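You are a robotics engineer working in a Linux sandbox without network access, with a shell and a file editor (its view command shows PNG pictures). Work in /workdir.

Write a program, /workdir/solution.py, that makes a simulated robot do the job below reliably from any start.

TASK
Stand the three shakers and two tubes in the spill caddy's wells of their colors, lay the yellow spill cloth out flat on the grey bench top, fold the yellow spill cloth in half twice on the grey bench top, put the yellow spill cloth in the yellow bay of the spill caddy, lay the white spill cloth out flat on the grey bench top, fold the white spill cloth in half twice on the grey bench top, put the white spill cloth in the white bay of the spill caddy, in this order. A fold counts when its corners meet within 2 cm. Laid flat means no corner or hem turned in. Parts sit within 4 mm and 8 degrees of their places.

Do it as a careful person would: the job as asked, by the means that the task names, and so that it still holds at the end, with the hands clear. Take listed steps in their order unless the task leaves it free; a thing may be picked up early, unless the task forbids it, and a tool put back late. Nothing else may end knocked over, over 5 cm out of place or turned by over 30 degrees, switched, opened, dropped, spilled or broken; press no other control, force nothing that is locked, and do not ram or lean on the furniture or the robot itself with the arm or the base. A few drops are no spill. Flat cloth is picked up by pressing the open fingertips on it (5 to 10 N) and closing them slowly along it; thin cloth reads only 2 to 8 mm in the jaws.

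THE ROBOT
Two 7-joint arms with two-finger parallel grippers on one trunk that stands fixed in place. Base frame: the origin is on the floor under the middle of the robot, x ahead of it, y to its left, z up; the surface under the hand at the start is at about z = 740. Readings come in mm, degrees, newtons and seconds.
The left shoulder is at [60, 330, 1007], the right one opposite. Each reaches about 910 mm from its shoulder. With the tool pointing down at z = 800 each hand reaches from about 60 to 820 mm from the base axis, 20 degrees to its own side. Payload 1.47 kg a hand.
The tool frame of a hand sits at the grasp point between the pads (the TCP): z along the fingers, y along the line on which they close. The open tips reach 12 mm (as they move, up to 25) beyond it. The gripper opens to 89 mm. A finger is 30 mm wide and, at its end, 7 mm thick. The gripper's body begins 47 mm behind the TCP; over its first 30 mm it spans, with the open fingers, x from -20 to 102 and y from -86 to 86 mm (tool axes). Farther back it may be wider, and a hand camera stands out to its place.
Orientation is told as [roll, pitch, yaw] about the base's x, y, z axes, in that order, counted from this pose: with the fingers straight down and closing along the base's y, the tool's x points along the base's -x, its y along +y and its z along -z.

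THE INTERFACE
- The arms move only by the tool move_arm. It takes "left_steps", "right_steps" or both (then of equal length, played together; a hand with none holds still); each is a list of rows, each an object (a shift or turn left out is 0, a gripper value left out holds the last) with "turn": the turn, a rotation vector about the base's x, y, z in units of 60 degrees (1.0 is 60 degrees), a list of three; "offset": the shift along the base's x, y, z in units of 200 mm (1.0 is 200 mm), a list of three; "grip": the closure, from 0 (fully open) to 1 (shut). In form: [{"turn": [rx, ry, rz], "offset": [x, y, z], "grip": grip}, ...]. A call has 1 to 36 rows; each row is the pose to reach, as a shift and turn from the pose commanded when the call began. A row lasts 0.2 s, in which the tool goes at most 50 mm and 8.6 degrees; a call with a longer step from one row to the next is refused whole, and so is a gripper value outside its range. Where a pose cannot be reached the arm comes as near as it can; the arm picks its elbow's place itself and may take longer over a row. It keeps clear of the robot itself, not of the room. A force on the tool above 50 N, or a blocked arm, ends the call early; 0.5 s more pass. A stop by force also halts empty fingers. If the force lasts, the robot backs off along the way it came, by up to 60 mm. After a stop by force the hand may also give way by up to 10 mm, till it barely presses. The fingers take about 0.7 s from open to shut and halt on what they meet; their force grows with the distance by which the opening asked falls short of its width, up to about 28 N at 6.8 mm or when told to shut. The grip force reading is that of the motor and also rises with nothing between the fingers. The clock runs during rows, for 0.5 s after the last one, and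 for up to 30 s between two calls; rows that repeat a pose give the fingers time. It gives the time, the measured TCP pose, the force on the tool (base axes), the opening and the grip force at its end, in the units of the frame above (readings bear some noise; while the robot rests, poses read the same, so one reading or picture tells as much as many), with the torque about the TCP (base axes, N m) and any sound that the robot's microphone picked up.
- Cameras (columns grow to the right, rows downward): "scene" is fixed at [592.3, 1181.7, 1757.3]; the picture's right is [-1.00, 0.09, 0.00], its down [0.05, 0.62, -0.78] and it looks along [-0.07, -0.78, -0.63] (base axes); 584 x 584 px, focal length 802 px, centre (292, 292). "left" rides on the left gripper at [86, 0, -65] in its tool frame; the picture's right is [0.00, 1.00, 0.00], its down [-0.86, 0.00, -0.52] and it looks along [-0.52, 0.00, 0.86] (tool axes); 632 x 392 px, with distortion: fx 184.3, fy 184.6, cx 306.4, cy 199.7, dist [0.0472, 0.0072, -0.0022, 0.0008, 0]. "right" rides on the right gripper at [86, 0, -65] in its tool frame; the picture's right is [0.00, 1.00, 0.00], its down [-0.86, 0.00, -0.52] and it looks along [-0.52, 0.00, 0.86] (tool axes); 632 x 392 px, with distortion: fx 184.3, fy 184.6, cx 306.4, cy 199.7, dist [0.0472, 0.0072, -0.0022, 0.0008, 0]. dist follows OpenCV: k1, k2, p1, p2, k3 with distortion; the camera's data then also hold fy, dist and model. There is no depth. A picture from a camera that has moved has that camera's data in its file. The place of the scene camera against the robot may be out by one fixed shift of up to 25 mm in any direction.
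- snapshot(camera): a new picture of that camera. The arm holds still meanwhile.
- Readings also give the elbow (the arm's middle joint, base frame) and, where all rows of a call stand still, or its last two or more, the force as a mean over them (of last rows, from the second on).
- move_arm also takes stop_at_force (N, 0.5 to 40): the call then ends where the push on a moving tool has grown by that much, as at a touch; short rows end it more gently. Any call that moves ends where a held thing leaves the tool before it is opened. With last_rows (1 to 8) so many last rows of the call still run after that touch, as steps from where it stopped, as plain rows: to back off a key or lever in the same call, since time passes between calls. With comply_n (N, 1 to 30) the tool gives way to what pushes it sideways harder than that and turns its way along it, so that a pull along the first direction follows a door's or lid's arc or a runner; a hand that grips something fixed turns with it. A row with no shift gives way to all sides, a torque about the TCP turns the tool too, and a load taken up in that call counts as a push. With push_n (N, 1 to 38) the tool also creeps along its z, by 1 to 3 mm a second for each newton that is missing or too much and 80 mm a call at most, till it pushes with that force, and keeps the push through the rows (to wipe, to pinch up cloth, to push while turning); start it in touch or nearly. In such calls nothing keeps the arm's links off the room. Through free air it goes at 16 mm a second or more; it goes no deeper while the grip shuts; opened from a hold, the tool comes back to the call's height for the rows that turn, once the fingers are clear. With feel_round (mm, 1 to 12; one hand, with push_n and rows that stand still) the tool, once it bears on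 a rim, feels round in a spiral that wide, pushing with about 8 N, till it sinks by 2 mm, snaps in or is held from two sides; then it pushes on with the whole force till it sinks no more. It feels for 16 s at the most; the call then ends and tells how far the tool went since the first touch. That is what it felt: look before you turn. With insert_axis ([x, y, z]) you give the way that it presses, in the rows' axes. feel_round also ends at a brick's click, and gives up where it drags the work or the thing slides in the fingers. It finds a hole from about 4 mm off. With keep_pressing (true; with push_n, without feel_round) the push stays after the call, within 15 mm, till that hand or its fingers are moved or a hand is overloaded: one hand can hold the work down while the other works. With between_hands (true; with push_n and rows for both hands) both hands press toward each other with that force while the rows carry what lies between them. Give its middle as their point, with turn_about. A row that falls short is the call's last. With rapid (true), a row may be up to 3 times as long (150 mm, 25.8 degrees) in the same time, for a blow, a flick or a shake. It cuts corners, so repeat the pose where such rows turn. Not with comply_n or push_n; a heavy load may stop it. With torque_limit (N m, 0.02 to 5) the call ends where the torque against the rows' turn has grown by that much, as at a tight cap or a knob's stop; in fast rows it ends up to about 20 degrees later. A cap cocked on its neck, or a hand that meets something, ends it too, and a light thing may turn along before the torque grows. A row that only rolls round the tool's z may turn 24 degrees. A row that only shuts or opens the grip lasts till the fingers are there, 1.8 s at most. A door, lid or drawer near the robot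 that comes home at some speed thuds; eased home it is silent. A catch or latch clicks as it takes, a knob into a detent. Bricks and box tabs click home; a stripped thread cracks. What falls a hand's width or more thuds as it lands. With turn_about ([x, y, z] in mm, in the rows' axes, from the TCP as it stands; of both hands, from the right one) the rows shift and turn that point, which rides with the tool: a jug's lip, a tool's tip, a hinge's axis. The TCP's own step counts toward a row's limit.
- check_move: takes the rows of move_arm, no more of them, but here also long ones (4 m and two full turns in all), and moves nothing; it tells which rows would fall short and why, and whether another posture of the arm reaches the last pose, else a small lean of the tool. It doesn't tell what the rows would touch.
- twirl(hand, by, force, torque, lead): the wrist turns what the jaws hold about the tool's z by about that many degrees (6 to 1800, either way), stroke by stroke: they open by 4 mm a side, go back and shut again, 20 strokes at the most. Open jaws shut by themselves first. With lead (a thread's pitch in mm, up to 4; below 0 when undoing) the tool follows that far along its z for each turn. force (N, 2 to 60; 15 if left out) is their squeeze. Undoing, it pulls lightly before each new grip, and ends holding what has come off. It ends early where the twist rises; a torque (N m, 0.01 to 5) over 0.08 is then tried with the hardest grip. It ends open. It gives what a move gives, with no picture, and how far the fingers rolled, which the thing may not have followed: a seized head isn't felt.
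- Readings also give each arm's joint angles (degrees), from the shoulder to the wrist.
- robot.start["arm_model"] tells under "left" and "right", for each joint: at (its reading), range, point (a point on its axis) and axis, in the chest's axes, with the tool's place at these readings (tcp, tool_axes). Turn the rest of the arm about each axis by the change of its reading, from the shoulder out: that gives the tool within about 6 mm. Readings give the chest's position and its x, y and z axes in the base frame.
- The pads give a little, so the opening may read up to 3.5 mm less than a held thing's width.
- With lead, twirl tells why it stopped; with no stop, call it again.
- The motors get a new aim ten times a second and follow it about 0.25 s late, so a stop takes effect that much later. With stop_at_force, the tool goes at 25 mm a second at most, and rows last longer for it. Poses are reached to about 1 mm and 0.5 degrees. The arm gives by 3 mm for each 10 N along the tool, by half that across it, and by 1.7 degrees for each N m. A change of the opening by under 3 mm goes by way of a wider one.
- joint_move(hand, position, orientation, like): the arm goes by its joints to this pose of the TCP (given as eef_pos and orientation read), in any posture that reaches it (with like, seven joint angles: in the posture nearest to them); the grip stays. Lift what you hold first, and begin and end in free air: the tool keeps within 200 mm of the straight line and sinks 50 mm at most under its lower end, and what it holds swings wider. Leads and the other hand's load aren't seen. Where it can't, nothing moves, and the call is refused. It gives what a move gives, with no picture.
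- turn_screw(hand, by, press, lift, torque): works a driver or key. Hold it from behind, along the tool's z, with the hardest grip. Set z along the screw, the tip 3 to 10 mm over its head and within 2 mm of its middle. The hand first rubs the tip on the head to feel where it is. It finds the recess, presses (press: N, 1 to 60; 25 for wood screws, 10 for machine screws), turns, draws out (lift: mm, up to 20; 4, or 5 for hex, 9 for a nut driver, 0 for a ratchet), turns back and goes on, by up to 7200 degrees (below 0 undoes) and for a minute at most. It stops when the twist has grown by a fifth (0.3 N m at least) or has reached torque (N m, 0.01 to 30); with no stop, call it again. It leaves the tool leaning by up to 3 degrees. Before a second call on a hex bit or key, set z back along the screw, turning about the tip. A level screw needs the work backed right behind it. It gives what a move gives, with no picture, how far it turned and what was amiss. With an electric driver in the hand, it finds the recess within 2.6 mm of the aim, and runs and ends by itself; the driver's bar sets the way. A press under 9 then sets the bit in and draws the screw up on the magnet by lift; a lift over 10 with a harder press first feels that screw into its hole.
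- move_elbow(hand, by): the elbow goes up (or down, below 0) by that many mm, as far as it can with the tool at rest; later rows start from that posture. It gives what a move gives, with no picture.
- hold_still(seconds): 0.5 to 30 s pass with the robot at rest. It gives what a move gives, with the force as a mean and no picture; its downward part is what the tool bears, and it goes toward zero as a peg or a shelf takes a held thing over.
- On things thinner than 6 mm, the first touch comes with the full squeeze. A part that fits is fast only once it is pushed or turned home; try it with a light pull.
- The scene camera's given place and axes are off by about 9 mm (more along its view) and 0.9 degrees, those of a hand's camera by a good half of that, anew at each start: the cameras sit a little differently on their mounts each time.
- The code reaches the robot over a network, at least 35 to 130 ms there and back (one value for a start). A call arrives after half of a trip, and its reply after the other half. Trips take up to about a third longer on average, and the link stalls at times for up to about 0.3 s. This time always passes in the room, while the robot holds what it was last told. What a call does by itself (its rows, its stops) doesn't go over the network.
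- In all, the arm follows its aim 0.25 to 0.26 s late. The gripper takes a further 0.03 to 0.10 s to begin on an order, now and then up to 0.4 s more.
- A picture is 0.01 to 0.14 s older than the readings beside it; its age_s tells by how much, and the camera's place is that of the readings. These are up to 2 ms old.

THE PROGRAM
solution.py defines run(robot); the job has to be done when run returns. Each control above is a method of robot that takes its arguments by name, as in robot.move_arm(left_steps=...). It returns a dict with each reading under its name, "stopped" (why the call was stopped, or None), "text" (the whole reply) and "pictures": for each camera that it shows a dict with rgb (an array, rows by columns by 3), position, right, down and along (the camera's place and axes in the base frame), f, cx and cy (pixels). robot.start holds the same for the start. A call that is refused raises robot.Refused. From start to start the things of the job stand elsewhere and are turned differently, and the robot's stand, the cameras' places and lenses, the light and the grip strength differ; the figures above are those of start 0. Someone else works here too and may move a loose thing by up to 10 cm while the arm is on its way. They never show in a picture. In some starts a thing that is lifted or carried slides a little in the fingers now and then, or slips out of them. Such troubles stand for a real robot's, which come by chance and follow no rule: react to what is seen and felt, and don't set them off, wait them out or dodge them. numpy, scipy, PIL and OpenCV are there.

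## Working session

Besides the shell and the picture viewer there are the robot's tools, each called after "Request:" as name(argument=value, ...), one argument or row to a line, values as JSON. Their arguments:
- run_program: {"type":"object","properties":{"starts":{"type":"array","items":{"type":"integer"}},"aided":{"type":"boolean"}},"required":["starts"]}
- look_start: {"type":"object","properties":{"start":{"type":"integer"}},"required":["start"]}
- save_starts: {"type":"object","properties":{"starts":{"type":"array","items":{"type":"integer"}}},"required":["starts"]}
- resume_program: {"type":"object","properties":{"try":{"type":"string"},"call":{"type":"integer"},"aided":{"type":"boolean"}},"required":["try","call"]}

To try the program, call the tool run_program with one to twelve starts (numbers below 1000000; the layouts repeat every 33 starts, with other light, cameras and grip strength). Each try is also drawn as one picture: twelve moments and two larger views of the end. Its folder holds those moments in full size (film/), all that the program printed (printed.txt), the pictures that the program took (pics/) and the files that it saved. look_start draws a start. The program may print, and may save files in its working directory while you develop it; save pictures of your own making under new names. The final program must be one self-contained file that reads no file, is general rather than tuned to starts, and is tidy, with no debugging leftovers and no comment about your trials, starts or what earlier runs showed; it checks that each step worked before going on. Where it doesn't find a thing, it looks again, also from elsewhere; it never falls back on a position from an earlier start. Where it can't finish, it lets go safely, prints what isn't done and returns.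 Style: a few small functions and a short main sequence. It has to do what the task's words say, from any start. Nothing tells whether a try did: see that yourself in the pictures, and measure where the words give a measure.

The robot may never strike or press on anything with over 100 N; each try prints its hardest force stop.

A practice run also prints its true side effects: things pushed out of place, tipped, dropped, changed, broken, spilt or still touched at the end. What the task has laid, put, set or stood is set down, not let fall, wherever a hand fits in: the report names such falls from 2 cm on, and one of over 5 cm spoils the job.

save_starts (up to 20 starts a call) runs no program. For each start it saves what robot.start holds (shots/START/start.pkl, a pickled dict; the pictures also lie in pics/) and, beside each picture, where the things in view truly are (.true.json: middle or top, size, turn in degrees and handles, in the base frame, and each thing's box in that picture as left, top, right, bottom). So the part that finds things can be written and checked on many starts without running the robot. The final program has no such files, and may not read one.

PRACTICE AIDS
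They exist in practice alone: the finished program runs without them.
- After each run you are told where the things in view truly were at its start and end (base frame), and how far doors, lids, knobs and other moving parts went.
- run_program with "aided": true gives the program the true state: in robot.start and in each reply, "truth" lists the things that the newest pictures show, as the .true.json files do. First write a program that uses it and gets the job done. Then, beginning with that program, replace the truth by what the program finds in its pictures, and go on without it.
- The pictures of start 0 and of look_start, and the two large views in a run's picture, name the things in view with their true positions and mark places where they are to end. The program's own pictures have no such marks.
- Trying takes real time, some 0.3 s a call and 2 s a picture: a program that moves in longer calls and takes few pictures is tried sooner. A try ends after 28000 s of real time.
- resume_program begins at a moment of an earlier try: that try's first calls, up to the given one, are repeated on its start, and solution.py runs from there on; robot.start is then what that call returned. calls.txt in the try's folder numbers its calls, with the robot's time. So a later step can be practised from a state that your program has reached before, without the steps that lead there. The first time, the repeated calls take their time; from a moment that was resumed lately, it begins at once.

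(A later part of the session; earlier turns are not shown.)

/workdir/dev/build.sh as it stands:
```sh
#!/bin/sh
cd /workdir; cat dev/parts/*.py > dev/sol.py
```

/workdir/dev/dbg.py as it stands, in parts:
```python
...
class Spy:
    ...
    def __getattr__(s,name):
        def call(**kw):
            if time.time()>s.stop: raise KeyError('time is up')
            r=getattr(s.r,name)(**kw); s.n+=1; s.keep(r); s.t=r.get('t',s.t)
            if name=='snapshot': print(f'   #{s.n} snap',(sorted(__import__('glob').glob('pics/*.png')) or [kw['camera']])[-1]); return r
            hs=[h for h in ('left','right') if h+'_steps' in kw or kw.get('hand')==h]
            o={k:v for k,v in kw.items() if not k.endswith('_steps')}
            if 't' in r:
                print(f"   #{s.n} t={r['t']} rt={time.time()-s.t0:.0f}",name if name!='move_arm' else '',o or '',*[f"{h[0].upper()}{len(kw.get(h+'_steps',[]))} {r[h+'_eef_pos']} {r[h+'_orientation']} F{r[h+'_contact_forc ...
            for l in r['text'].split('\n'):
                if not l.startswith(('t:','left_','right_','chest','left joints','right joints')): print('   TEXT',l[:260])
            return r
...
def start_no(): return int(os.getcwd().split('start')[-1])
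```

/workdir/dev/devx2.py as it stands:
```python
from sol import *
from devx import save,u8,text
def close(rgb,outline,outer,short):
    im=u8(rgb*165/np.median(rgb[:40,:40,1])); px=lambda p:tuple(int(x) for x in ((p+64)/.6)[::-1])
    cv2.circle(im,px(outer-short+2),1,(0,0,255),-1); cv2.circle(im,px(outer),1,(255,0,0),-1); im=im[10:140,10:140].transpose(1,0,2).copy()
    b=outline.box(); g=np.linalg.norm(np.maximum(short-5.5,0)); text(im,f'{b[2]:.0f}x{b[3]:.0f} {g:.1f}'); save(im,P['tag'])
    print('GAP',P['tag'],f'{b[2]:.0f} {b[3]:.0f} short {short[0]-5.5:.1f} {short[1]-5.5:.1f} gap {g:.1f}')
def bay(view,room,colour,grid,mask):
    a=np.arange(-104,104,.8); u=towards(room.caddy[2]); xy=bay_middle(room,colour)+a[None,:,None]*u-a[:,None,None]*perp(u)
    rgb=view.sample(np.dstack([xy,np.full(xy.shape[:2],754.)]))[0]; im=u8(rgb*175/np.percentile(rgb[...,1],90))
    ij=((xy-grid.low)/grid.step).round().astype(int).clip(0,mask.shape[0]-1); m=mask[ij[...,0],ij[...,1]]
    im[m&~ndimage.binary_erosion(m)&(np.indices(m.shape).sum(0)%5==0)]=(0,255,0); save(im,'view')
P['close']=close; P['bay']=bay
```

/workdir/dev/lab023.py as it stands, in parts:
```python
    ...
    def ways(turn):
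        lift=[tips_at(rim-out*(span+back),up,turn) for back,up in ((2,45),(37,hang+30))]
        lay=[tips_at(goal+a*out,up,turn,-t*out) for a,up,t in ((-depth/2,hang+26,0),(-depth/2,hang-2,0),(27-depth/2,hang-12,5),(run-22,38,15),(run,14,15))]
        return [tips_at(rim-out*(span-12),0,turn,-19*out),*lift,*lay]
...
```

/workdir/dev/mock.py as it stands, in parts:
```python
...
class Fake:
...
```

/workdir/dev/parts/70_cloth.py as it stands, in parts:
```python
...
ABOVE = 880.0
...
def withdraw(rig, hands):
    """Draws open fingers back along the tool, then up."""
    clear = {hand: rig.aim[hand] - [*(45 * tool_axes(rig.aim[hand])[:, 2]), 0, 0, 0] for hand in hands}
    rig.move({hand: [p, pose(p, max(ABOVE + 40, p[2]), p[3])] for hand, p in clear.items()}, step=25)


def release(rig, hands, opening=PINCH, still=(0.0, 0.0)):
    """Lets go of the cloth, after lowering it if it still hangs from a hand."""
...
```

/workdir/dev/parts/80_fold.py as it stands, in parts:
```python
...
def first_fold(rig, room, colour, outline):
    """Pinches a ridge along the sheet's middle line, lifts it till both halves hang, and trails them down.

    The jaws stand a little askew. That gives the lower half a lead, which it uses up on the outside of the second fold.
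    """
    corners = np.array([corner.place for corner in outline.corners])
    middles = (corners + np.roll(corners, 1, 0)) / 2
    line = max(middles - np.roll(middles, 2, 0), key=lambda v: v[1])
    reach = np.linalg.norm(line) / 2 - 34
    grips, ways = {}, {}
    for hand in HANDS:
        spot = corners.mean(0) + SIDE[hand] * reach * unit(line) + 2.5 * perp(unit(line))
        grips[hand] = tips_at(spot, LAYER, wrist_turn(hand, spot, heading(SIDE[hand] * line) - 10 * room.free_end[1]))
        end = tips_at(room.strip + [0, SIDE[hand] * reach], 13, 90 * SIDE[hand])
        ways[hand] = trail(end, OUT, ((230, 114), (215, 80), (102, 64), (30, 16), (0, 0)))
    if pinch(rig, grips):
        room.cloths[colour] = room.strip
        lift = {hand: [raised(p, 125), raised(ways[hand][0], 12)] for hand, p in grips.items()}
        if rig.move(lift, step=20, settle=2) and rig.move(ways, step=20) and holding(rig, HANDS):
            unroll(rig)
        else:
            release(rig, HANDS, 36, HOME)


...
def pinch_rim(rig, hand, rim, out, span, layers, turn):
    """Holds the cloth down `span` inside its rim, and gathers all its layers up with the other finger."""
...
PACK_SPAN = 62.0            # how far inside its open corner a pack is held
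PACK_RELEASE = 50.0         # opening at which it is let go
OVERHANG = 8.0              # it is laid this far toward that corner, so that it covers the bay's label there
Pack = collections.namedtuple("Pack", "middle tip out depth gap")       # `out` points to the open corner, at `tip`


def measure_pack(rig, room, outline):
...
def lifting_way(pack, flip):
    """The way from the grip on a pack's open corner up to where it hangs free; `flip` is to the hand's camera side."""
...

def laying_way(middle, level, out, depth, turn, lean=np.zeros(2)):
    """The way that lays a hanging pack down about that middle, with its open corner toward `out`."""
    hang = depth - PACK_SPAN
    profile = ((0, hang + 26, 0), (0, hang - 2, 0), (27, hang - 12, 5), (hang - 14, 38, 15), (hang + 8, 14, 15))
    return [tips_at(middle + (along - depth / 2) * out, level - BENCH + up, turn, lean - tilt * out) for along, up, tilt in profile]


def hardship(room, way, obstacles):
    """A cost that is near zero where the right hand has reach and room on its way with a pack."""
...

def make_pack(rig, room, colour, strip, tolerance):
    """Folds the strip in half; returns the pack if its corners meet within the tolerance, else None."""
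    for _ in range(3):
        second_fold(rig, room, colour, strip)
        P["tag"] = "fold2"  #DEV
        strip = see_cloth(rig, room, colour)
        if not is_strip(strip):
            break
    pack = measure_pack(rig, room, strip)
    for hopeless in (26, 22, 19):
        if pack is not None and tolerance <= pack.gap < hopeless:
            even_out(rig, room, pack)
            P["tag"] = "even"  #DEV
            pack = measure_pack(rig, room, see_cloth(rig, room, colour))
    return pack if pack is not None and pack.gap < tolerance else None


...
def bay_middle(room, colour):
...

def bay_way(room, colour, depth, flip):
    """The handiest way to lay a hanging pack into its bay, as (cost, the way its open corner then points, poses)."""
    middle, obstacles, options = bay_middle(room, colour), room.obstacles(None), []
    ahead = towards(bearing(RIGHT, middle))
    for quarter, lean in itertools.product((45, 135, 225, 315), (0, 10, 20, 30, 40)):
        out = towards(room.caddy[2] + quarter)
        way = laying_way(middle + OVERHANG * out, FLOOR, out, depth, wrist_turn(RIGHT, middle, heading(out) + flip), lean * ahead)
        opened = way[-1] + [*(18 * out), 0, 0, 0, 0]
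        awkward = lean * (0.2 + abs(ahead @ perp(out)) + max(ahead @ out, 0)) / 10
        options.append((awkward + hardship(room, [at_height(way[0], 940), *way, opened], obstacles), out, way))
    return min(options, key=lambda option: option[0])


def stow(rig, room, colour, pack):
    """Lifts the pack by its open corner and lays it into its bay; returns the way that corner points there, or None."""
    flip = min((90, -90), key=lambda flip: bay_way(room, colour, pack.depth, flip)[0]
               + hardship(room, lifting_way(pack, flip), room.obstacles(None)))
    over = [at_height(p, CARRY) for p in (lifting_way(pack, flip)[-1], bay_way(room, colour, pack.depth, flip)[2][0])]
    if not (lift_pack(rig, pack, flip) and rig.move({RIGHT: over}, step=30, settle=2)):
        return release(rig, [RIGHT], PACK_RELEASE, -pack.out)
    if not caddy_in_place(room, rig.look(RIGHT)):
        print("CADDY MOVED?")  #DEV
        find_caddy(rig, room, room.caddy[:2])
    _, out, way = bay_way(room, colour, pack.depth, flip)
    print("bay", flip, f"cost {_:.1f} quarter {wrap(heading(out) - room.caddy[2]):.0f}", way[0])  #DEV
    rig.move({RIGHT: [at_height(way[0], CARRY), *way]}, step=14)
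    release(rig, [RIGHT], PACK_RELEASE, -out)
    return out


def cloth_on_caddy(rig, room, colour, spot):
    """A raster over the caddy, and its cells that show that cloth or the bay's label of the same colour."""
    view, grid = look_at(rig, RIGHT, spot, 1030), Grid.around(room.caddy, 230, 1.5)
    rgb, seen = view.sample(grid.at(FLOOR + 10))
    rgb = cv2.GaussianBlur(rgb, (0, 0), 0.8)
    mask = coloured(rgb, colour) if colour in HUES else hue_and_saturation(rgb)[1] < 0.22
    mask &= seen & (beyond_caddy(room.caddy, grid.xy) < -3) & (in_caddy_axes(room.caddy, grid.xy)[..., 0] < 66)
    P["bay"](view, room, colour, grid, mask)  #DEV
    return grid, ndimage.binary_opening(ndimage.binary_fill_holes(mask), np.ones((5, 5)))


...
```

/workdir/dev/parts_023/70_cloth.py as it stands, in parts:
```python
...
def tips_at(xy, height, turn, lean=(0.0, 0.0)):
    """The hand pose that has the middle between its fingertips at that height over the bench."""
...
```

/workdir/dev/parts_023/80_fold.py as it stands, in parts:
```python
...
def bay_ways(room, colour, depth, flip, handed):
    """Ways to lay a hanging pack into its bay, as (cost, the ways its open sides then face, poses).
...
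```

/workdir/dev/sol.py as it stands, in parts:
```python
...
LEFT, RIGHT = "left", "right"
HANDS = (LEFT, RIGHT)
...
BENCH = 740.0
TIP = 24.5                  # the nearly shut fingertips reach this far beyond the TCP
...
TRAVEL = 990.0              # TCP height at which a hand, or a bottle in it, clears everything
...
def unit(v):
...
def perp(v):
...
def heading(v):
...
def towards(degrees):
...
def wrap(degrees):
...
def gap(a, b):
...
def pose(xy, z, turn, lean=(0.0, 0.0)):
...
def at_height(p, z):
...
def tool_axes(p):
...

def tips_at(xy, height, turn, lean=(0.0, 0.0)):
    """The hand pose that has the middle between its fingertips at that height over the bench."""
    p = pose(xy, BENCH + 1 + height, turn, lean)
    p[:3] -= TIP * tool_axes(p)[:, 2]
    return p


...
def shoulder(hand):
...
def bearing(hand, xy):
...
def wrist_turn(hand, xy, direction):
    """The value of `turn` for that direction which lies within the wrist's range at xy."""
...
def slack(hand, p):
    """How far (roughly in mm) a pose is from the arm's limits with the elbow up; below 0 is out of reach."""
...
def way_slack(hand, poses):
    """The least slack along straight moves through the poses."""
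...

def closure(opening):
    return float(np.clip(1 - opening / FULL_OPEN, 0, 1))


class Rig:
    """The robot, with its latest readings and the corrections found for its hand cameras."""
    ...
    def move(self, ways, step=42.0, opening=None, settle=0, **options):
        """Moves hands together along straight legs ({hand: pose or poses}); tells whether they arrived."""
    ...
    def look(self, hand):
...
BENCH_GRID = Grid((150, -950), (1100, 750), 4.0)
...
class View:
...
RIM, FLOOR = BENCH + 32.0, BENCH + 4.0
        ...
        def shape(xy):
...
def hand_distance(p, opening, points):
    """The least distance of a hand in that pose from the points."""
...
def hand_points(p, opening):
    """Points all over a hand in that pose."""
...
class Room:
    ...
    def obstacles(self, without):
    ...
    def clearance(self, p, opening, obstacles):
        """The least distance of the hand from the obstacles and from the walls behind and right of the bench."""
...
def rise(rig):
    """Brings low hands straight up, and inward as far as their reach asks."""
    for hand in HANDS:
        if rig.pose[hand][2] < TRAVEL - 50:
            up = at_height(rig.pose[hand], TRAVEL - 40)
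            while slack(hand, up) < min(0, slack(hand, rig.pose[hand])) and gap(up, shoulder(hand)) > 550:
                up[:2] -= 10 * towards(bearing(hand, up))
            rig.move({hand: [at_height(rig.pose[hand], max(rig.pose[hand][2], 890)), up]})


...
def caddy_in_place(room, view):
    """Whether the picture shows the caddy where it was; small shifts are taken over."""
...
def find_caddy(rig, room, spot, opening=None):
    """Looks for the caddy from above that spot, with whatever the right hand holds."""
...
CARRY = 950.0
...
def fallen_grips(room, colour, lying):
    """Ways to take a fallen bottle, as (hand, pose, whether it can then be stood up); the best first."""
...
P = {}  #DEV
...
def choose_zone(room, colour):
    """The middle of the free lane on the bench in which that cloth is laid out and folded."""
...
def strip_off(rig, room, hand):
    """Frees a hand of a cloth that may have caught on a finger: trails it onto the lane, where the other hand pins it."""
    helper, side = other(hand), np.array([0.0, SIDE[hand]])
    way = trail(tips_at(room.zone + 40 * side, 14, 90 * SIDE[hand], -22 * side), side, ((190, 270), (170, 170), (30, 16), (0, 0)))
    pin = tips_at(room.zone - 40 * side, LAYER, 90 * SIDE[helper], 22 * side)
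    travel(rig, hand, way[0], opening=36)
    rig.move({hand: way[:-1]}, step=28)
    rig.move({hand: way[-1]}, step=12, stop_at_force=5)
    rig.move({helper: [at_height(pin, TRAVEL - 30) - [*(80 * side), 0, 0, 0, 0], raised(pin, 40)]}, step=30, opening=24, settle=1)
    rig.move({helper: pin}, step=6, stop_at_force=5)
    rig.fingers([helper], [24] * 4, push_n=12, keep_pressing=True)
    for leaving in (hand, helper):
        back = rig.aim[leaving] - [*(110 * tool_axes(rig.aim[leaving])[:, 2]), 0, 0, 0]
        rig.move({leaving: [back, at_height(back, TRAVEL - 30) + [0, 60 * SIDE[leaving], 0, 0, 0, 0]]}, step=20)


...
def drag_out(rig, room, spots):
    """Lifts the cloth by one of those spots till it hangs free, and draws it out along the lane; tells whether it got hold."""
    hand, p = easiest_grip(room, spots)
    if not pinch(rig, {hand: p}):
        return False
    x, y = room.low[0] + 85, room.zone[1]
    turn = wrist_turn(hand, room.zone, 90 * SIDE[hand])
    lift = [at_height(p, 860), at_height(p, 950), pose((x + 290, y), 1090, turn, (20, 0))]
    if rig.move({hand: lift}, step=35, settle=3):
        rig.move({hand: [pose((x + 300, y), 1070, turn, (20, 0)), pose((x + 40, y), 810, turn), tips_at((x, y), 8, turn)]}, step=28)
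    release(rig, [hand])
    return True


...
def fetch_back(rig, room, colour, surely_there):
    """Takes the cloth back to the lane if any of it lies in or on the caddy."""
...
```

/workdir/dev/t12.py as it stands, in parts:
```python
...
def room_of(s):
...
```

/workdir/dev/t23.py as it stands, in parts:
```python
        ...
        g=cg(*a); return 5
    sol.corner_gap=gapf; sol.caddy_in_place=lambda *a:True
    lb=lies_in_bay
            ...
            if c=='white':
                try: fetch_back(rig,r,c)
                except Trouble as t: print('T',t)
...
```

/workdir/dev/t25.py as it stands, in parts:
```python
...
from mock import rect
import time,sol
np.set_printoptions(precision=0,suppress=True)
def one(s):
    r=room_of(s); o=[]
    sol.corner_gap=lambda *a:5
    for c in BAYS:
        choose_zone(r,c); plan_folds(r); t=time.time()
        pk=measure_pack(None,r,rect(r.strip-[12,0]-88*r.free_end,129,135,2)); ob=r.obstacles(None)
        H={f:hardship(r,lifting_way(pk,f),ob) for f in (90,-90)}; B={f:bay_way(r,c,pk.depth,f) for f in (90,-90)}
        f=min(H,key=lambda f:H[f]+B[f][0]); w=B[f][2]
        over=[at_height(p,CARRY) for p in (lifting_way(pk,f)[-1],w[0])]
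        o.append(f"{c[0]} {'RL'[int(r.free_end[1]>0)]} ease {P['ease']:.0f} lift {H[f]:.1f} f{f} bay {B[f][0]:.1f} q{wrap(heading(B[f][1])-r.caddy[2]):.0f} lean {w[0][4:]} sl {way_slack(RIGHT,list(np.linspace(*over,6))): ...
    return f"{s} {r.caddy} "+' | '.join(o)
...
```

```bash
cd /workdir; python3 - <<'E'
def sub(f,a,b,n=1):
    p='dev/parts/'+f; s=open(p).read(); assert s.count(a)==n,(f,a,s.count(a)); open(p,'w').write(s.replace(a,b))
f='80_fold.py'
sub(f,'[at_height(way[0], 940), *way, opened]','[at_height(way[0], TRAVEL), *way, opened]')
sub(f,'over = [at_height(p, CARRY) for p','over = [at_height(p, TRAVEL) for p')
sub(f,'[at_height(way[0], CARRY), *way]','[at_height(way[0], TRAVEL), *way]')
sub(f,'''        options.append((awkward''','''        awkward += P.get("bias", 0) * (quarter in (135, 225))  #DEV
        options.append((awkward''')
sub(f,'''    flip = min((90, -90), key=lambda flip: bay_way(room, colour, pack.depth, flip)[0]
               + hardship(room, lifting_way(pack, flip), room.obstacles(None)))
    over = [at_height(p, TRAVEL) for p in (lifting_way(pack, flip)[-1], bay_way(room, colour, pack.depth, flip)[2][0])]
''','''    bay_ways = {flip: bay_way(room, colour, pack.depth, flip) for flip in (90, -90)}
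    flip = min(bay_ways, key=lambda flip: bay_ways[flip][0] + hardship(room, lifting_way(pack, flip), room.obstacles(None)))
    top = lifting_way(pack, flip)[-1]
    over = [top + [*(50 * unit(shoulder(RIGHT)[:2] - top[:2])), TRAVEL - top[2], 0, 0, 0], at_height(bay_ways[flip][2][0], TRAVEL)]
''')
E
sh dev/build.sh; cd dev; sed -i 's/over=\[at_height(p,CARRY) for p in (lifting_way(pk,f)\[-1\],w\[0\])\]/top=lifting_way(pk,f)[-1]; over=[top + [*(50 * unit(shoulder(RIGHT)[:2] - top[:2])), TRAVEL - top[2], 0, 0, 0],at_height(w[0],TRAVEL)]/; s/ ({time.time()-t:.1f}s)//; s/ ease {P\[.ease.\]:.0f}//' t25.py; sed -i "s/^def one(s):/P['bias']=float(sys.argv[1])\ndef one(s):/; s/^import time,sol/import time,sol,sys/" t25.py; python3 t25.py 0 | awk '/lean \[ *-?[1-9]|sl -|sl [0-9] |sl [0-9]$/'; echo; python3 t25.py 0.7 | cut -d']' -f2- | cut -c1-150
```

```text
4 [ 653. -389. -117.] y R lift -2.0 f-90 bay -1.5 q135 lean [0. 0.] sl 64 | w R lift -2.0 f-90 bay 0.8 q-135 lean [10. -1.] sl 3
20 [ 571. -628.  105.] y R lift -2.0 f-90 bay -0.3 q-45 lean [ 0. -0.] sl 2 | w R lift -2.0 f-90 bay -1.5 q-135 lean [0. 0.] sl 103
21 [ 584. -457. -174.] y R lift -2.0 f-90 bay -1.5 q135 lean [0. 0.] sl 63 | w R lift -2.0 f-90 bay 0.2 q-135 lean [ 9. -4.] sl 70
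23 [ 640. -447.   90.] y R lift -2.0 f-90 bay 1.7 q-135 lean [20. -4.] sl 69 | w R lift -2.0 f-90 bay -1.5 q-135 lean [0. 0.] sl 70
26 [ 616. -309.   70.] y R lift -1.8 f-90 bay -0.8 q-135 lean [0. 0.] sl 8 | w R lift -1.8 f-90 bay -1.4 q135 lean [0. 0.] sl 40
28 [ 628. -210.   97.] y R lift -2.0 f-90 bay 0.9 q-135 lean [10.  2.] sl 40 | w R lift -2.0 f-90 bay -1.5 q-135 lean [0. 0.] sl 36

 y R lift -2.0 f-90 bay -1.2 q-45 lean [ 0. -0.] sl 103 | w R lift -2.0 f-90 bay -0.8 q-135 lean [0. 0.] sl 103
 y R lift -2.0 f-90 bay -1.3 q-45 lean [ 0. -0.] sl 144 | w R lift -2.0 f-90 bay -0.8 q-135 lean [0. 0.] sl 58
 y R lift -2.0 f-90 bay -0.8 q135 lean [ 0. -0.] sl 54 | w R lift -2.0 f-90 bay -0.8 q-135 lean [0. 0.] sl 54
 y R lift -2.0 f-90 bay -0.8 q135 lean [ 0. -0.] sl 104 | w R lift -2.0 f-90 bay -0.8 q-135 lean [0. 0.] sl 92
 y R lift -2.0 f-90 bay -1.3 q-45 lean [0. 0.] sl 64 | w R lift -2.0 f-90 bay 1.5 q-135 lean [10. -1.] sl 3
 y R lift -2.0 f-90 bay -0.5 q-135 lean [0. 0.] sl 33 | w R lift -2.0 f-90 bay -0.8 q-135 lean [0. 0.] sl 22
 y R lift -2.0 f-90 bay -1.3 q-45 lean [0. 0.] sl 74 | w R lift -2.0 f-90 bay -0.7 q135 lean [ 0. -0.] sl 70
 y R lift -2.0 f-90 bay -1.3 q-45 lean [ 0. -0.] sl 70 | w R lift -2.0 f-90 bay -0.8 q-135 lean [0. 0.] sl 70
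 y R lift -2.0 f-90 bay -1.3 q-45 lean [ 0. -0.] sl 102 | w R lift -2.0 f-90 bay -0.0 q135 lean [0. 0.] sl 95
 y R lift -1.2 f-90 bay -0.8 q135 lean [0. 0.] sl 32 | w L lift -2.0 f90 bay -1.3 q45 lean [0. 0.] sl 80
 y R lift -2.0 f-90 bay -0.8 q135 lean [ 0. -0.] sl 104 | w R lift -2.0 f-90 bay 0.2 q135 lean [0. 0.] sl 85
 y R lift -2.0 f-90 bay -1.2 q-45 lean [ 0. -0.] sl 95 | w R lift -2.0 f-90 bay -0.8 q-135 lean [0. 0.] sl 103
 y R lift -2.0 f-90 bay -1.3 q-45 lean [ 0. -0.] sl 84 | w R lift -2.0 f-90 bay -0.8 q-135 lean [0. 0.] sl 103
 y R lift -2.0 f-90 bay -1.3 q-45 lean [ 0. -0.] sl 81 | w R lift -2.0 f-90 bay -0.8 q-135 lean [0. 0.] sl 81
 y R lift -2.0 f-90 bay -0.8 q135 lean [ 0. -0.] sl 104 | w R lift -2.0 f-90 bay -0.8 q-135 lean [ 0. -0.] sl 98
 y R lift -2.0 f-90 bay -1.3 q-45 lean [0. 0.] sl 54 | w R lift -2.0 f-90 bay -0.8 q-135 lean [ 0. -0.] sl 54
 y R lift -2.0 f-90 bay -1.3 q-45 lean [0. 0.] sl 102 | w R lift -2.0 f-90 bay -0.7 q135 lean [ 0. -0.] sl 103
 y R lift -2.0 f-90 bay -1.3 q-45 lean [0. 0.] sl 36 | w R lift -2.0 f-90 bay -0.8 q-135 lean [ 0. -0.] sl 56
 y R lift -2.0 f-90 bay -1.3 q-45 lean [ 0. -0.] sl 103 | w R lift -2.0 f-90 bay -0.8 q-135 lean [0. 0.] sl 40
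 y R lift -1.5 f-90 bay -1.3 q-45 lean [0. 0.] sl 35 | w R lift -1.5 f-90 bay -0.8 q-135 lean [ 0. -0.] sl 35
 y R lift -2.0 f-90 bay -0.3 q-45 lean [ 0. -0.] sl 2 | w R lift -2.0 f-90 bay -0.8 q-135 lean [0. 0.] sl 103
 y R lift -2.0 f-90 bay -1.3 q-45 lean [ 0. -0.] sl 59 | w R lift -2.0 f-90 bay 0.9 q-135 lean [ 9. -4.] sl 70
 y R lift -2.0 f-90 bay -1.3 q-45 lean [0. 0.] sl 47 | w R lift -2.0 f-90 bay -0.8 q-135 lean [0. 0.] sl 47
 y R lift -2.0 f-90 bay 2.4 q-135 lean [20. -4.] sl 69 | w R lift -2.0 f-90 bay -0.8 q-135 lean [0. 0.] sl 70
 y R lift -2.0 f-90 bay -1.3 q-45 lean [0. 0.] sl 65 | w R lift -2.0 f-90 bay -0.8 q-135 lean [ 0. -0.] sl 45
 y R lift -2.0 f-90 bay -1.3 q-45 lean [ 0. -0.] sl 70 | w R lift -2.0 f-90 bay -0.8 q-135 lean [0. 0.] sl 70
 y R lift -1.8 f-90 bay -0.1 q-135 lean [0. 0.] sl 8 | w R lift -1.8 f-90 bay -0.7 q135 lean [0. 0.] sl 40
 y R lift -2.0 f-90 bay -1.0 q-45 lean [0. 0.] sl 99 | w R lift -2.0 f-90 bay -0.7 q135 lean [ 0. -0.] sl 94
 y R lift -2.0 f-90 bay 1.6 q-135 lean [10.  2.] sl 40 | w R lift -2.0 f-90 bay -0.8 q-135 lean [0. 0.] sl 36
 y R lift -2.0 f-90 bay -1.3 q-45 lean [0. 0.] sl 65 | w R lift -2.0 f-90 bay 0.1 q135 lean [0. 0.] sl 65
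 y R lift -2.0 f-90 bay -1.3 q-45 lean [ 0. -0.] sl 104 | w R lift -2.0 f-90 bay -0.8 q-135 lean [0. 0.] sl 86
 y R lift -2.0 f-90 bay -1.3 q-45 lean [ 0. -0.] sl 97 | w R lift -2.0 f-90 bay -0.8 q-135 lean [0. 0.] sl 89
 y R lift -2.0 f-90 bay -0.8 q135 lean [ 0. -0.] sl 135 | w R lift -2.0 f-90 bay -0.8 q-135 lean [ 0. -0.] sl 103
```

```bash
cd /workdir/dev; python3 - <<'E'
s=open('t23.py').read()
s=s.replace("sol.corner_gap=gapf;","G=iter([5,5,20,5,5,5,5,5]); sol.survey=lambda *a:None; sol.corner_gap=lambda *a:(cg(*a),next(G))[1];")
s=s.replace("try: fetch_back(rig,r,c)","""for h in HANDS: strip_off(rig,r,h)
                try: fetch_back(rig,r,c,True)""")
open('t23.py','w').write(s)
E
python3 t23.py 0 9 19 23 26 28 2>&1 | cut -c1-220; cat > t26.py <<'E'
from off import *
from t12 import room_of
import sol
from mock import Fake
np.set_printoptions(precision=0,suppress=True)
r=room_of(13); r.bare=np.ones(BENCH_GRID.xy.shape[:2],bool); choose_zone(r,'yellow')
f=Fake(); rig=Rig(f); op=Rig.play; D=[]
def play(self,paths,o,**k):
    n=len(next(iter(paths.values())))
    for i in range(n):
        p={h:paths[h][i] if h in paths else self.aim[h] for h in HANDS}; D.append(min(hand_distance(p[LEFT],36,hand_points(p[RIGHT],36)),hand_distance(p[RIGHT],36,hand_points(p[LEFT],36))))
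    op(self,paths,o,**k)
Rig.play=play
for h in HANDS: strip_off(rig,r,h)
print('min hand distance',min(D),f.low)
for x,y in ((734,9),(800,0),(850,-100),(900,-89),(850,300),(300,0),(260,-300),(700,450)):
    print(x,y,[(lambda g:g and f"{g[0][0]}{'S' if g[2] else ''}{np.linalg.norm(g[1][4:]):.0f}")(next(fallen_grips(r,'black',np.array([x,y,a])),None)) for a in range(0,360,30)])
E
python3 t26.py
```

```text
0 yellow 94 7 ['bay -90 cost -1.4 quarter -135 [ 457. -353.  916. -118.    0'] 0 []
0 white 151 7 ['bay -90 cost -1.5 quarter -135 [ 285. -404.  916. -118.    0'] 0 []
9 yellow 88 7 ['bay -90 cost -1.5 quarter 135 [ 419. -388.  916.   24.    0.'] 5 [('right', array([437., 268., 920.,  47.,  -0.,   0.]), -5)]
9 white 158 7 ['bay 90 cost -1.5 quarter -135 [ 524. -109.  916.  -66.    0.'] 26 [('right', array([554., 200., 931., -43.,  -0.,   0.]), -25)]
19 yellow 89 7 ['bay -90 cost -1.3 quarter -45 [ 685. -351.  916.   25.    0.'] 3 [('right', array([609., 105., 931.,  47.,  -0.,   0.]), -1)]
19 white 147 7 ['bay -90 cost -1.5 quarter -135 [ 512. -479.  916.  -65.    0'] 3 [('right', array([609., 105., 931.,  47.,  -0.,   0.]), -1)]
23 yellow 94 7 ['bay -90 cost 1.7 quarter -135 [ 663. -416.  914. -135.   20.'] 6 [('right', array([ 765., -531.,  920., -135.,   -0.,   -0.]), -31)]
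23 white 151 7 ['bay -90 cost -1.5 quarter -135 [ 491. -418.  916. -135.    0'] 0 []
26 yellow 92 7 ['bay -90 cost -0.8 quarter -135 [ 655. -293.  916. -155.    0'] 0 []
26 white 147 7 ['bay -90 cost -1.4 quarter 135 [ 597. -271.  916.  115.    0.'] 0 []
28 yellow 93 7 ['bay -90 cost 0.9 quarter -135 [ 651. -178.  916. -128.   10.'] 10 [('right', array([ 775., -281.,  920., -128.,   -0.,   -0.]), -15)]
28 white 156 7 ['bay -90 cost -1.5 quarter -135 [ 477. -200.  916. -128.    0'] 0 []
min hand distance 26.24202754805351 []
734 9 ['r20', 'r20', 'r20', 'lS30', 'lS30', 'rS30', 'rS30', 'lS30', 'rS30', 'r20', 'l20', 'l20']
800 0 ['l40', 'r30', 'r40', 'r40', 'lS30', 'l30', 'rS30', 'r30', 'rS30', 'r40', 'l40', 'l30']
850 -100 ['r30', 'r30', 'r40', 'r40', 'r40', 'r40', 'rS30', 'rS30', 'r40', 'r40', 'r40', 'r40']
900 -89 ['r50', 'r50', 'r50', None, None, 'r50', 'r50', 'r50', 'r50', None, None, 'r50']
850 300 ['l20', 'l30', 'l30', 'l20', 'l30', 'lS30', 'l20', 'lS30', 'l30', 'l20', 'l30', 'l30']
300 0 ['rS30', 'rS30', 'rS30', 'rS30', 'rS30', 'rS30', 'rS30', 'lS30', 'lS30', 'lS30', 'rS30', 'rS30']
260 -300 ['l0', 'l0', 'l0', 'l0', 'lS30', 'lS30', 'l0', 'l0', 'l0', 'l0', 'l10', 'l20']
700 450 ['l0', 'l0', 'l0', 'lS30', 'lS30', 'lS30', 'lS30', 'lS30', 'lS30', 'lS30', 'l0', 'l0']
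```

```bash
cd /workdir; python3 - <<'E'
def sub(f,a,b,n=1):
    p='dev/parts/'+f; s=open(p).read(); assert s.count(a)==n,(f,a,s.count(a)); open(p,'w').write(s.replace(a,b))
f='80_fold.py'
s=open('dev/parts/'+f).read()
a=s.index('def laying_way'); b=s.index('def make_pack')
s=s[:a]+'''def hardship(room, way):
    """A cost that is least where the right hand has reach and room on its way with a pack."""
    spare, obstacles = way_slack(RIGHT, way), room.obstacles(None)
    free = min(room.clearance(p, PACK_RELEASE if p[2] < RIM + 20 else 20, obstacles) for p in way)
    return max(-spare, 0) + 50 * (free < 1) - min(spare, 20) / 20 - min(free, 10) / 10


def best_laying(room, pack, flip, middle, level, outs):
    """The handiest way to lay the hanging pack about that middle, with its open corner toward one of `outs`."""
    hang, ahead, options = pack.depth - PACK_SPAN, towards(bearing(RIGHT, middle)), []
    profile = ((0, hang + 26, 0), (0, hang - 2, 0), (27, hang - 12, 5), (hang - 14, 38, 15), (hang + 8, 14, 15))
    for out, lean in itertools.product(outs, (0, 10, 20, 30, 40)):
        start, turn = middle + (OVERHANG - pack.depth / 2) * out, wrist_turn(RIGHT, middle, heading(out) + flip)
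        way = [tips_at(start + along * out, level - BENCH + up, turn, lean * ahead - tilt * out) for along, up, tilt in profile]
        awkward = lean * (0.2 + abs(ahead @ perp(out)) + max(ahead @ out, 0)) / 10
        awkward += P.get("bias", 0) * (out @ towards(room.caddy[2]) < 0)  #DEV
        opened = way[-1] + [*(18 * out), 0, 0, 0, 0]
        options.append(Laying(awkward + hardship(room, [at_height(way[0], TRAVEL), *way, opened]), flip, out, way))
    return min(options, key=lambda laying: laying.cost)


def plan_move(room, pack, *target):
    """The best laying at that target, with the grip that also suits lifting the pack."""
    layings = (best_laying(room, pack, flip, *target) for flip in (90, -90))
    return min(layings, key=lambda laying: laying.cost + hardship(room, lifting_way(pack, laying.flip)))


def lift_pack(rig, pack, laying, height):
    """Lifts the pack by its open corner and carries it, at that height, to where the laying begins."""
    grip, *way = lifting_way(pack, laying.flip)
    top = pose(way[-1][:2] - (height - way[-1][2]) * towards(bearing(RIGHT, way[-1])) / 2, height, grip[3])
    return (pinch_rim(rig, RIGHT, pack.tip, pack.out, PACK_SPAN, 4, grip[3]) and rig.move({RIGHT: way}, step=14, settle=3)
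            and rig.move({RIGHT: [top, at_height(laying.way[0], height)]}, step=28, settle=2))


def even_out(rig, room, pack):
    """Hangs the pack up by its open corner and lays it down again, which draws its layers together."""
    laying = plan_move(room, pack, pack.middle - 5 * pack.out, BENCH, [pack.out])
    if lift_pack(rig, pack, laying, laying.way[0][2] + 18):
        rig.move({RIGHT: laying.way}, step=14)
    release(rig, [RIGHT], PACK_RELEASE, -pack.out)


'''+s[b:]
a=s.index('def bay_way'); b=s.index('def cloth_on_caddy')
s=s[:a]+'''def bay_target(room, colour):
    return bay_middle(room, colour), FLOOR, [towards(room.caddy[2] + diagonal) for diagonal in (45, 135, 225, 315)]


def stow(rig, room, colour, pack):
    """Lays the pack into its bay; returns the way its open corner points there, or None if it did not get there."""
    laying = plan_move(room, pack, *bay_target(room, colour))
    if not lift_pack(rig, pack, laying, TRAVEL):
        return release(rig, [RIGHT], PACK_RELEASE, -pack.out)
    if not caddy_in_place(room, rig.look(RIGHT)):
        print("CADDY MOVED?")  #DEV
        find_caddy(rig, room, room.caddy[:2])
    laying = best_laying(room, pack, laying.flip, *bay_target(room, colour))
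    print("bay", laying.flip, f"cost {laying.cost:.1f} quarter {wrap(heading(laying.out) - room.caddy[2]):.0f}", laying.way[0])  #DEV
    rig.move({RIGHT: [at_height(laying.way[0], TRAVEL), *laying.way]}, step=14)
    release(rig, [RIGHT], PACK_RELEASE, -laying.out)
    return laying.out


'''+s[b:]
s=s.replace('''at `tip`
''','''at `tip`
Laying = collections.namedtuple("Laying", "cost flip out way")
''')
open('dev/parts/'+f,'w').write(s)
sub('70_cloth.py','''    clear = {hand: rig.aim[hand] - [*(45 * tool_axes(rig.aim[hand])[:, 2]), 0, 0, 0] for hand in hands}
    rig.move({hand: [p, pose(p, max(ABOVE + 40, p[2]), p[3])] for hand, p in clear.items()}, step=25)
''','''    ways = {}
    for hand in hands:
        clear = rig.aim[hand] - [*(45 * tool_axes(rig.aim[hand])[:, 2]), 0, 0, 0]
        up = pose(clear, max(ABOVE + 40, clear[2]), clear[3])
        while slack(hand, up) < 0 and gap(up, shoulder(hand)) > 550:
            up[:2] -= 10 * towards(bearing(hand, up))
        ways[hand] = [clear, up]
    rig.move(ways, step=25)
''')
E
sh dev/build.sh; cd dev; python3 t23.py 0 9 19 23 26 28 2>&1 | cut -c1-220
```

```text
0 yellow 94 7 ['bay -90 cost -1.4 quarter -135 [ 457. -353.  916. -118.    0'] 0 []
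0 white 151 7 ['bay -90 cost -1.5 quarter -135 [ 285. -404.  916. -118.    0'] 0 []
9 yellow 88 7 ['bay -90 cost -1.5 quarter 135 [ 419. -388.  916.   24.    0.'] 0 []
9 white 159 7 ['bay 90 cost -1.5 quarter -135 [ 524. -109.  916.  -66.    0.'] 18 [('right', array([ 579.,  180., 1090.,  -90.,   20.,    0.]), -20)]
19 yellow 89 7 ['bay -90 cost -1.3 quarter -45 [ 685. -351.  916.   25.    0.'] 0 []
19 white 147 7 ['bay -90 cost -1.5 quarter -135 [ 512. -479.  916.  -65.    0'] 0 []
23 yellow 94 7 ['bay -90 cost 1.7 quarter -135 [ 663. -416.  914. -135.   20.'] 0 []
23 white 151 7 ['bay -90 cost -1.5 quarter -135 [ 491. -418.  916. -135.    0'] 0 []
26 yellow 92 7 ['bay -90 cost -0.8 quarter -135 [ 655. -293.  916. -155.    0'] 0 []
26 white 147 7 ['bay -90 cost -1.4 quarter 135 [ 597. -271.  916.  115.    0.'] 0 []
28 yellow 93 7 ['bay -90 cost 0.9 quarter -135 [ 651. -178.  916. -128.   10.'] 6 [('right', array([ 775., -281.,  827., -128.,   -2.,   11.]), -5)]
28 white 156 7 ['bay -90 cost -1.5 quarter -135 [ 477. -200.  916. -128.    0'] 0 []
```

```bash
cd /workdir; python3 - <<'E'
def sub(f,a,b,n=1):
    p='dev/parts/'+f; s=open(p).read(); assert s.count(a)==n,(f,a,s.count(a)); open(p,'w').write(s.replace(a,b))
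sub('70_cloth.py','''    ways = {}
    for hand in hands:
        clear = rig.aim[hand] - [*(45 * tool_axes(rig.aim[hand])[:, 2]), 0, 0, 0]
        up = pose(clear, max(ABOVE + 40, clear[2]), clear[3])
        while slack(hand, up) < 0 and gap(up, shoulder(hand)) > 550:
            up[:2] -= 10 * towards(bearing(hand, up))
        ways[hand] = [clear, up]
    rig.move(ways, step=25)
''','''    clear = {hand: drawn_back(rig.aim[hand], 45) for hand in hands}
    rig.move({hand: [p, within_reach(hand, pose(p, max(ABOVE + 40, p[2]), p[3]))] for hand, p in clear.items()}, step=25)
''')
sub('70_cloth.py','''rig.aim[leaving] - [*(110 * tool_axes(rig.aim[leaving])[:, 2]), 0, 0, 0]''','drawn_back(rig.aim[leaving], 110)')
sub('70_cloth.py','''pose((x + 290, y), 1090, turn, (20, 0))]
    if rig.move({hand: lift}, step=35, settle=3):
        rig.move({hand: [pose((x + 300, y), 1070, turn, (20, 0)), pose''','''within_reach(hand, pose((x + 290, y), 1090, turn, (20, 0)))]
    if rig.move({hand: lift}, step=35, settle=3):
        rig.move({hand: [lift[-1] + [10, 0, -20, 0, 0, 0], pose''')
sub('40_room.py','''            up = at_height(rig.pose[hand], TRAVEL - 40)
            while slack(hand, up) < min(0, slack(hand, rig.pose[hand])) and gap(up, shoulder(hand)) > 550:
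                up[:2] -= 10 * towards(bearing(hand, up))
''','''            up = within_reach(hand, at_height(rig.pose[hand], TRAVEL - 40))
''')
sub('10_core.py','''def closure(''','''def within_reach(hand, p):
    """The pose, brought in toward the shoulder if it is too far out."""
    while slack(hand, p) < 0 and gap(p, shoulder(hand)) > 550:
        p = p - [*(10 * towards(bearing(hand, p))), 0, 0, 0, 0]
    return p


def closure(''')
sub('10_core.py','''def tips_at(''','''def drawn_back(p, distance):
    return p - [*(distance * tool_axes(p)[:, 2]), 0, 0, 0]


def tips_at(''')
sub('10_core.py','''    p = pose(xy, BENCH + 1 + height, turn, lean)
    p[:3] -= TIP * tool_axes(p)[:, 2]
    return p
''','''    return drawn_back(pose(xy, BENCH + 1 + height, turn, lean), TIP)
''')
s=open('dev/dbg.py').read()
s=s.replace("            r=getattr(s.r,name)(**kw); s.n+=1;","            try: r=getattr(s.r,name)(**kw)\n            except s.Refused as e: print('REFUSED',name,str(e)[:200]); raise\n            s.n+=1;")
open('dev/dbg.py','w').write(s)
E
sh dev/build.sh; cd dev; python3 t23.py 9 23 2>&1 | cut -c1-220; python3 t26.py | head -2; cd ..; cat > dev/wrapper.py <<'E'
import sys; sys.path.insert(0,'/workdir/dev')
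import sol, devx2
from dbg import *
END=1797953561
def run(robot):
    np.set_printoptions(precision=1,suppress=True,linewidth=250)
    s=Spy(robot); s.stop=END; n=start_no(); sol.P['bias']=0.7*(n%2)
    if n in (265,276):
        pa=sol.put_away
        def first(rig,room,colour):
            if colour=='yellow':
                sol.choose_zone(room,colour); print('NOTE blind strip_off')
                for h in sol.HANDS: sol.strip_off(rig,room,h)
            pa(rig,room,colour)
        sol.put_away=first
    try: sol.run(s)
    except Exception: print(traceback.format_exc()[-100:])
E
cp -r dev/parts dev/parts_024; cp dev/wrapper.py solution.py; sed -i "s/^END=.*/END=$(( $(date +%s) + 4800 ))/" solution.py
```

```text
9 yellow 88 7 ['bay -90 cost -1.5 quarter 135 [ 419. -388.  916.   24.    0.'] 0 []
9 white 159 7 ['bay 90 cost -1.5 quarter -135 [ 524. -109.  916.  -66.    0.'] 0 []
23 yellow 94 7 ['bay -90 cost 1.7 quarter -135 [ 663. -416.  914. -135.   20.'] 0 []
23 white 151 7 ['bay -90 cost -1.5 quarter -135 [ 491. -418.  916. -135.    0'] 0 []
min hand distance 26.24202754805351 []
734 9 ['r20', 'r20', 'r20', 'lS30', 'lS30', 'rS30', 'rS30', 'lS30', 'rS30', 'r20', 'l20', 'l20']
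```

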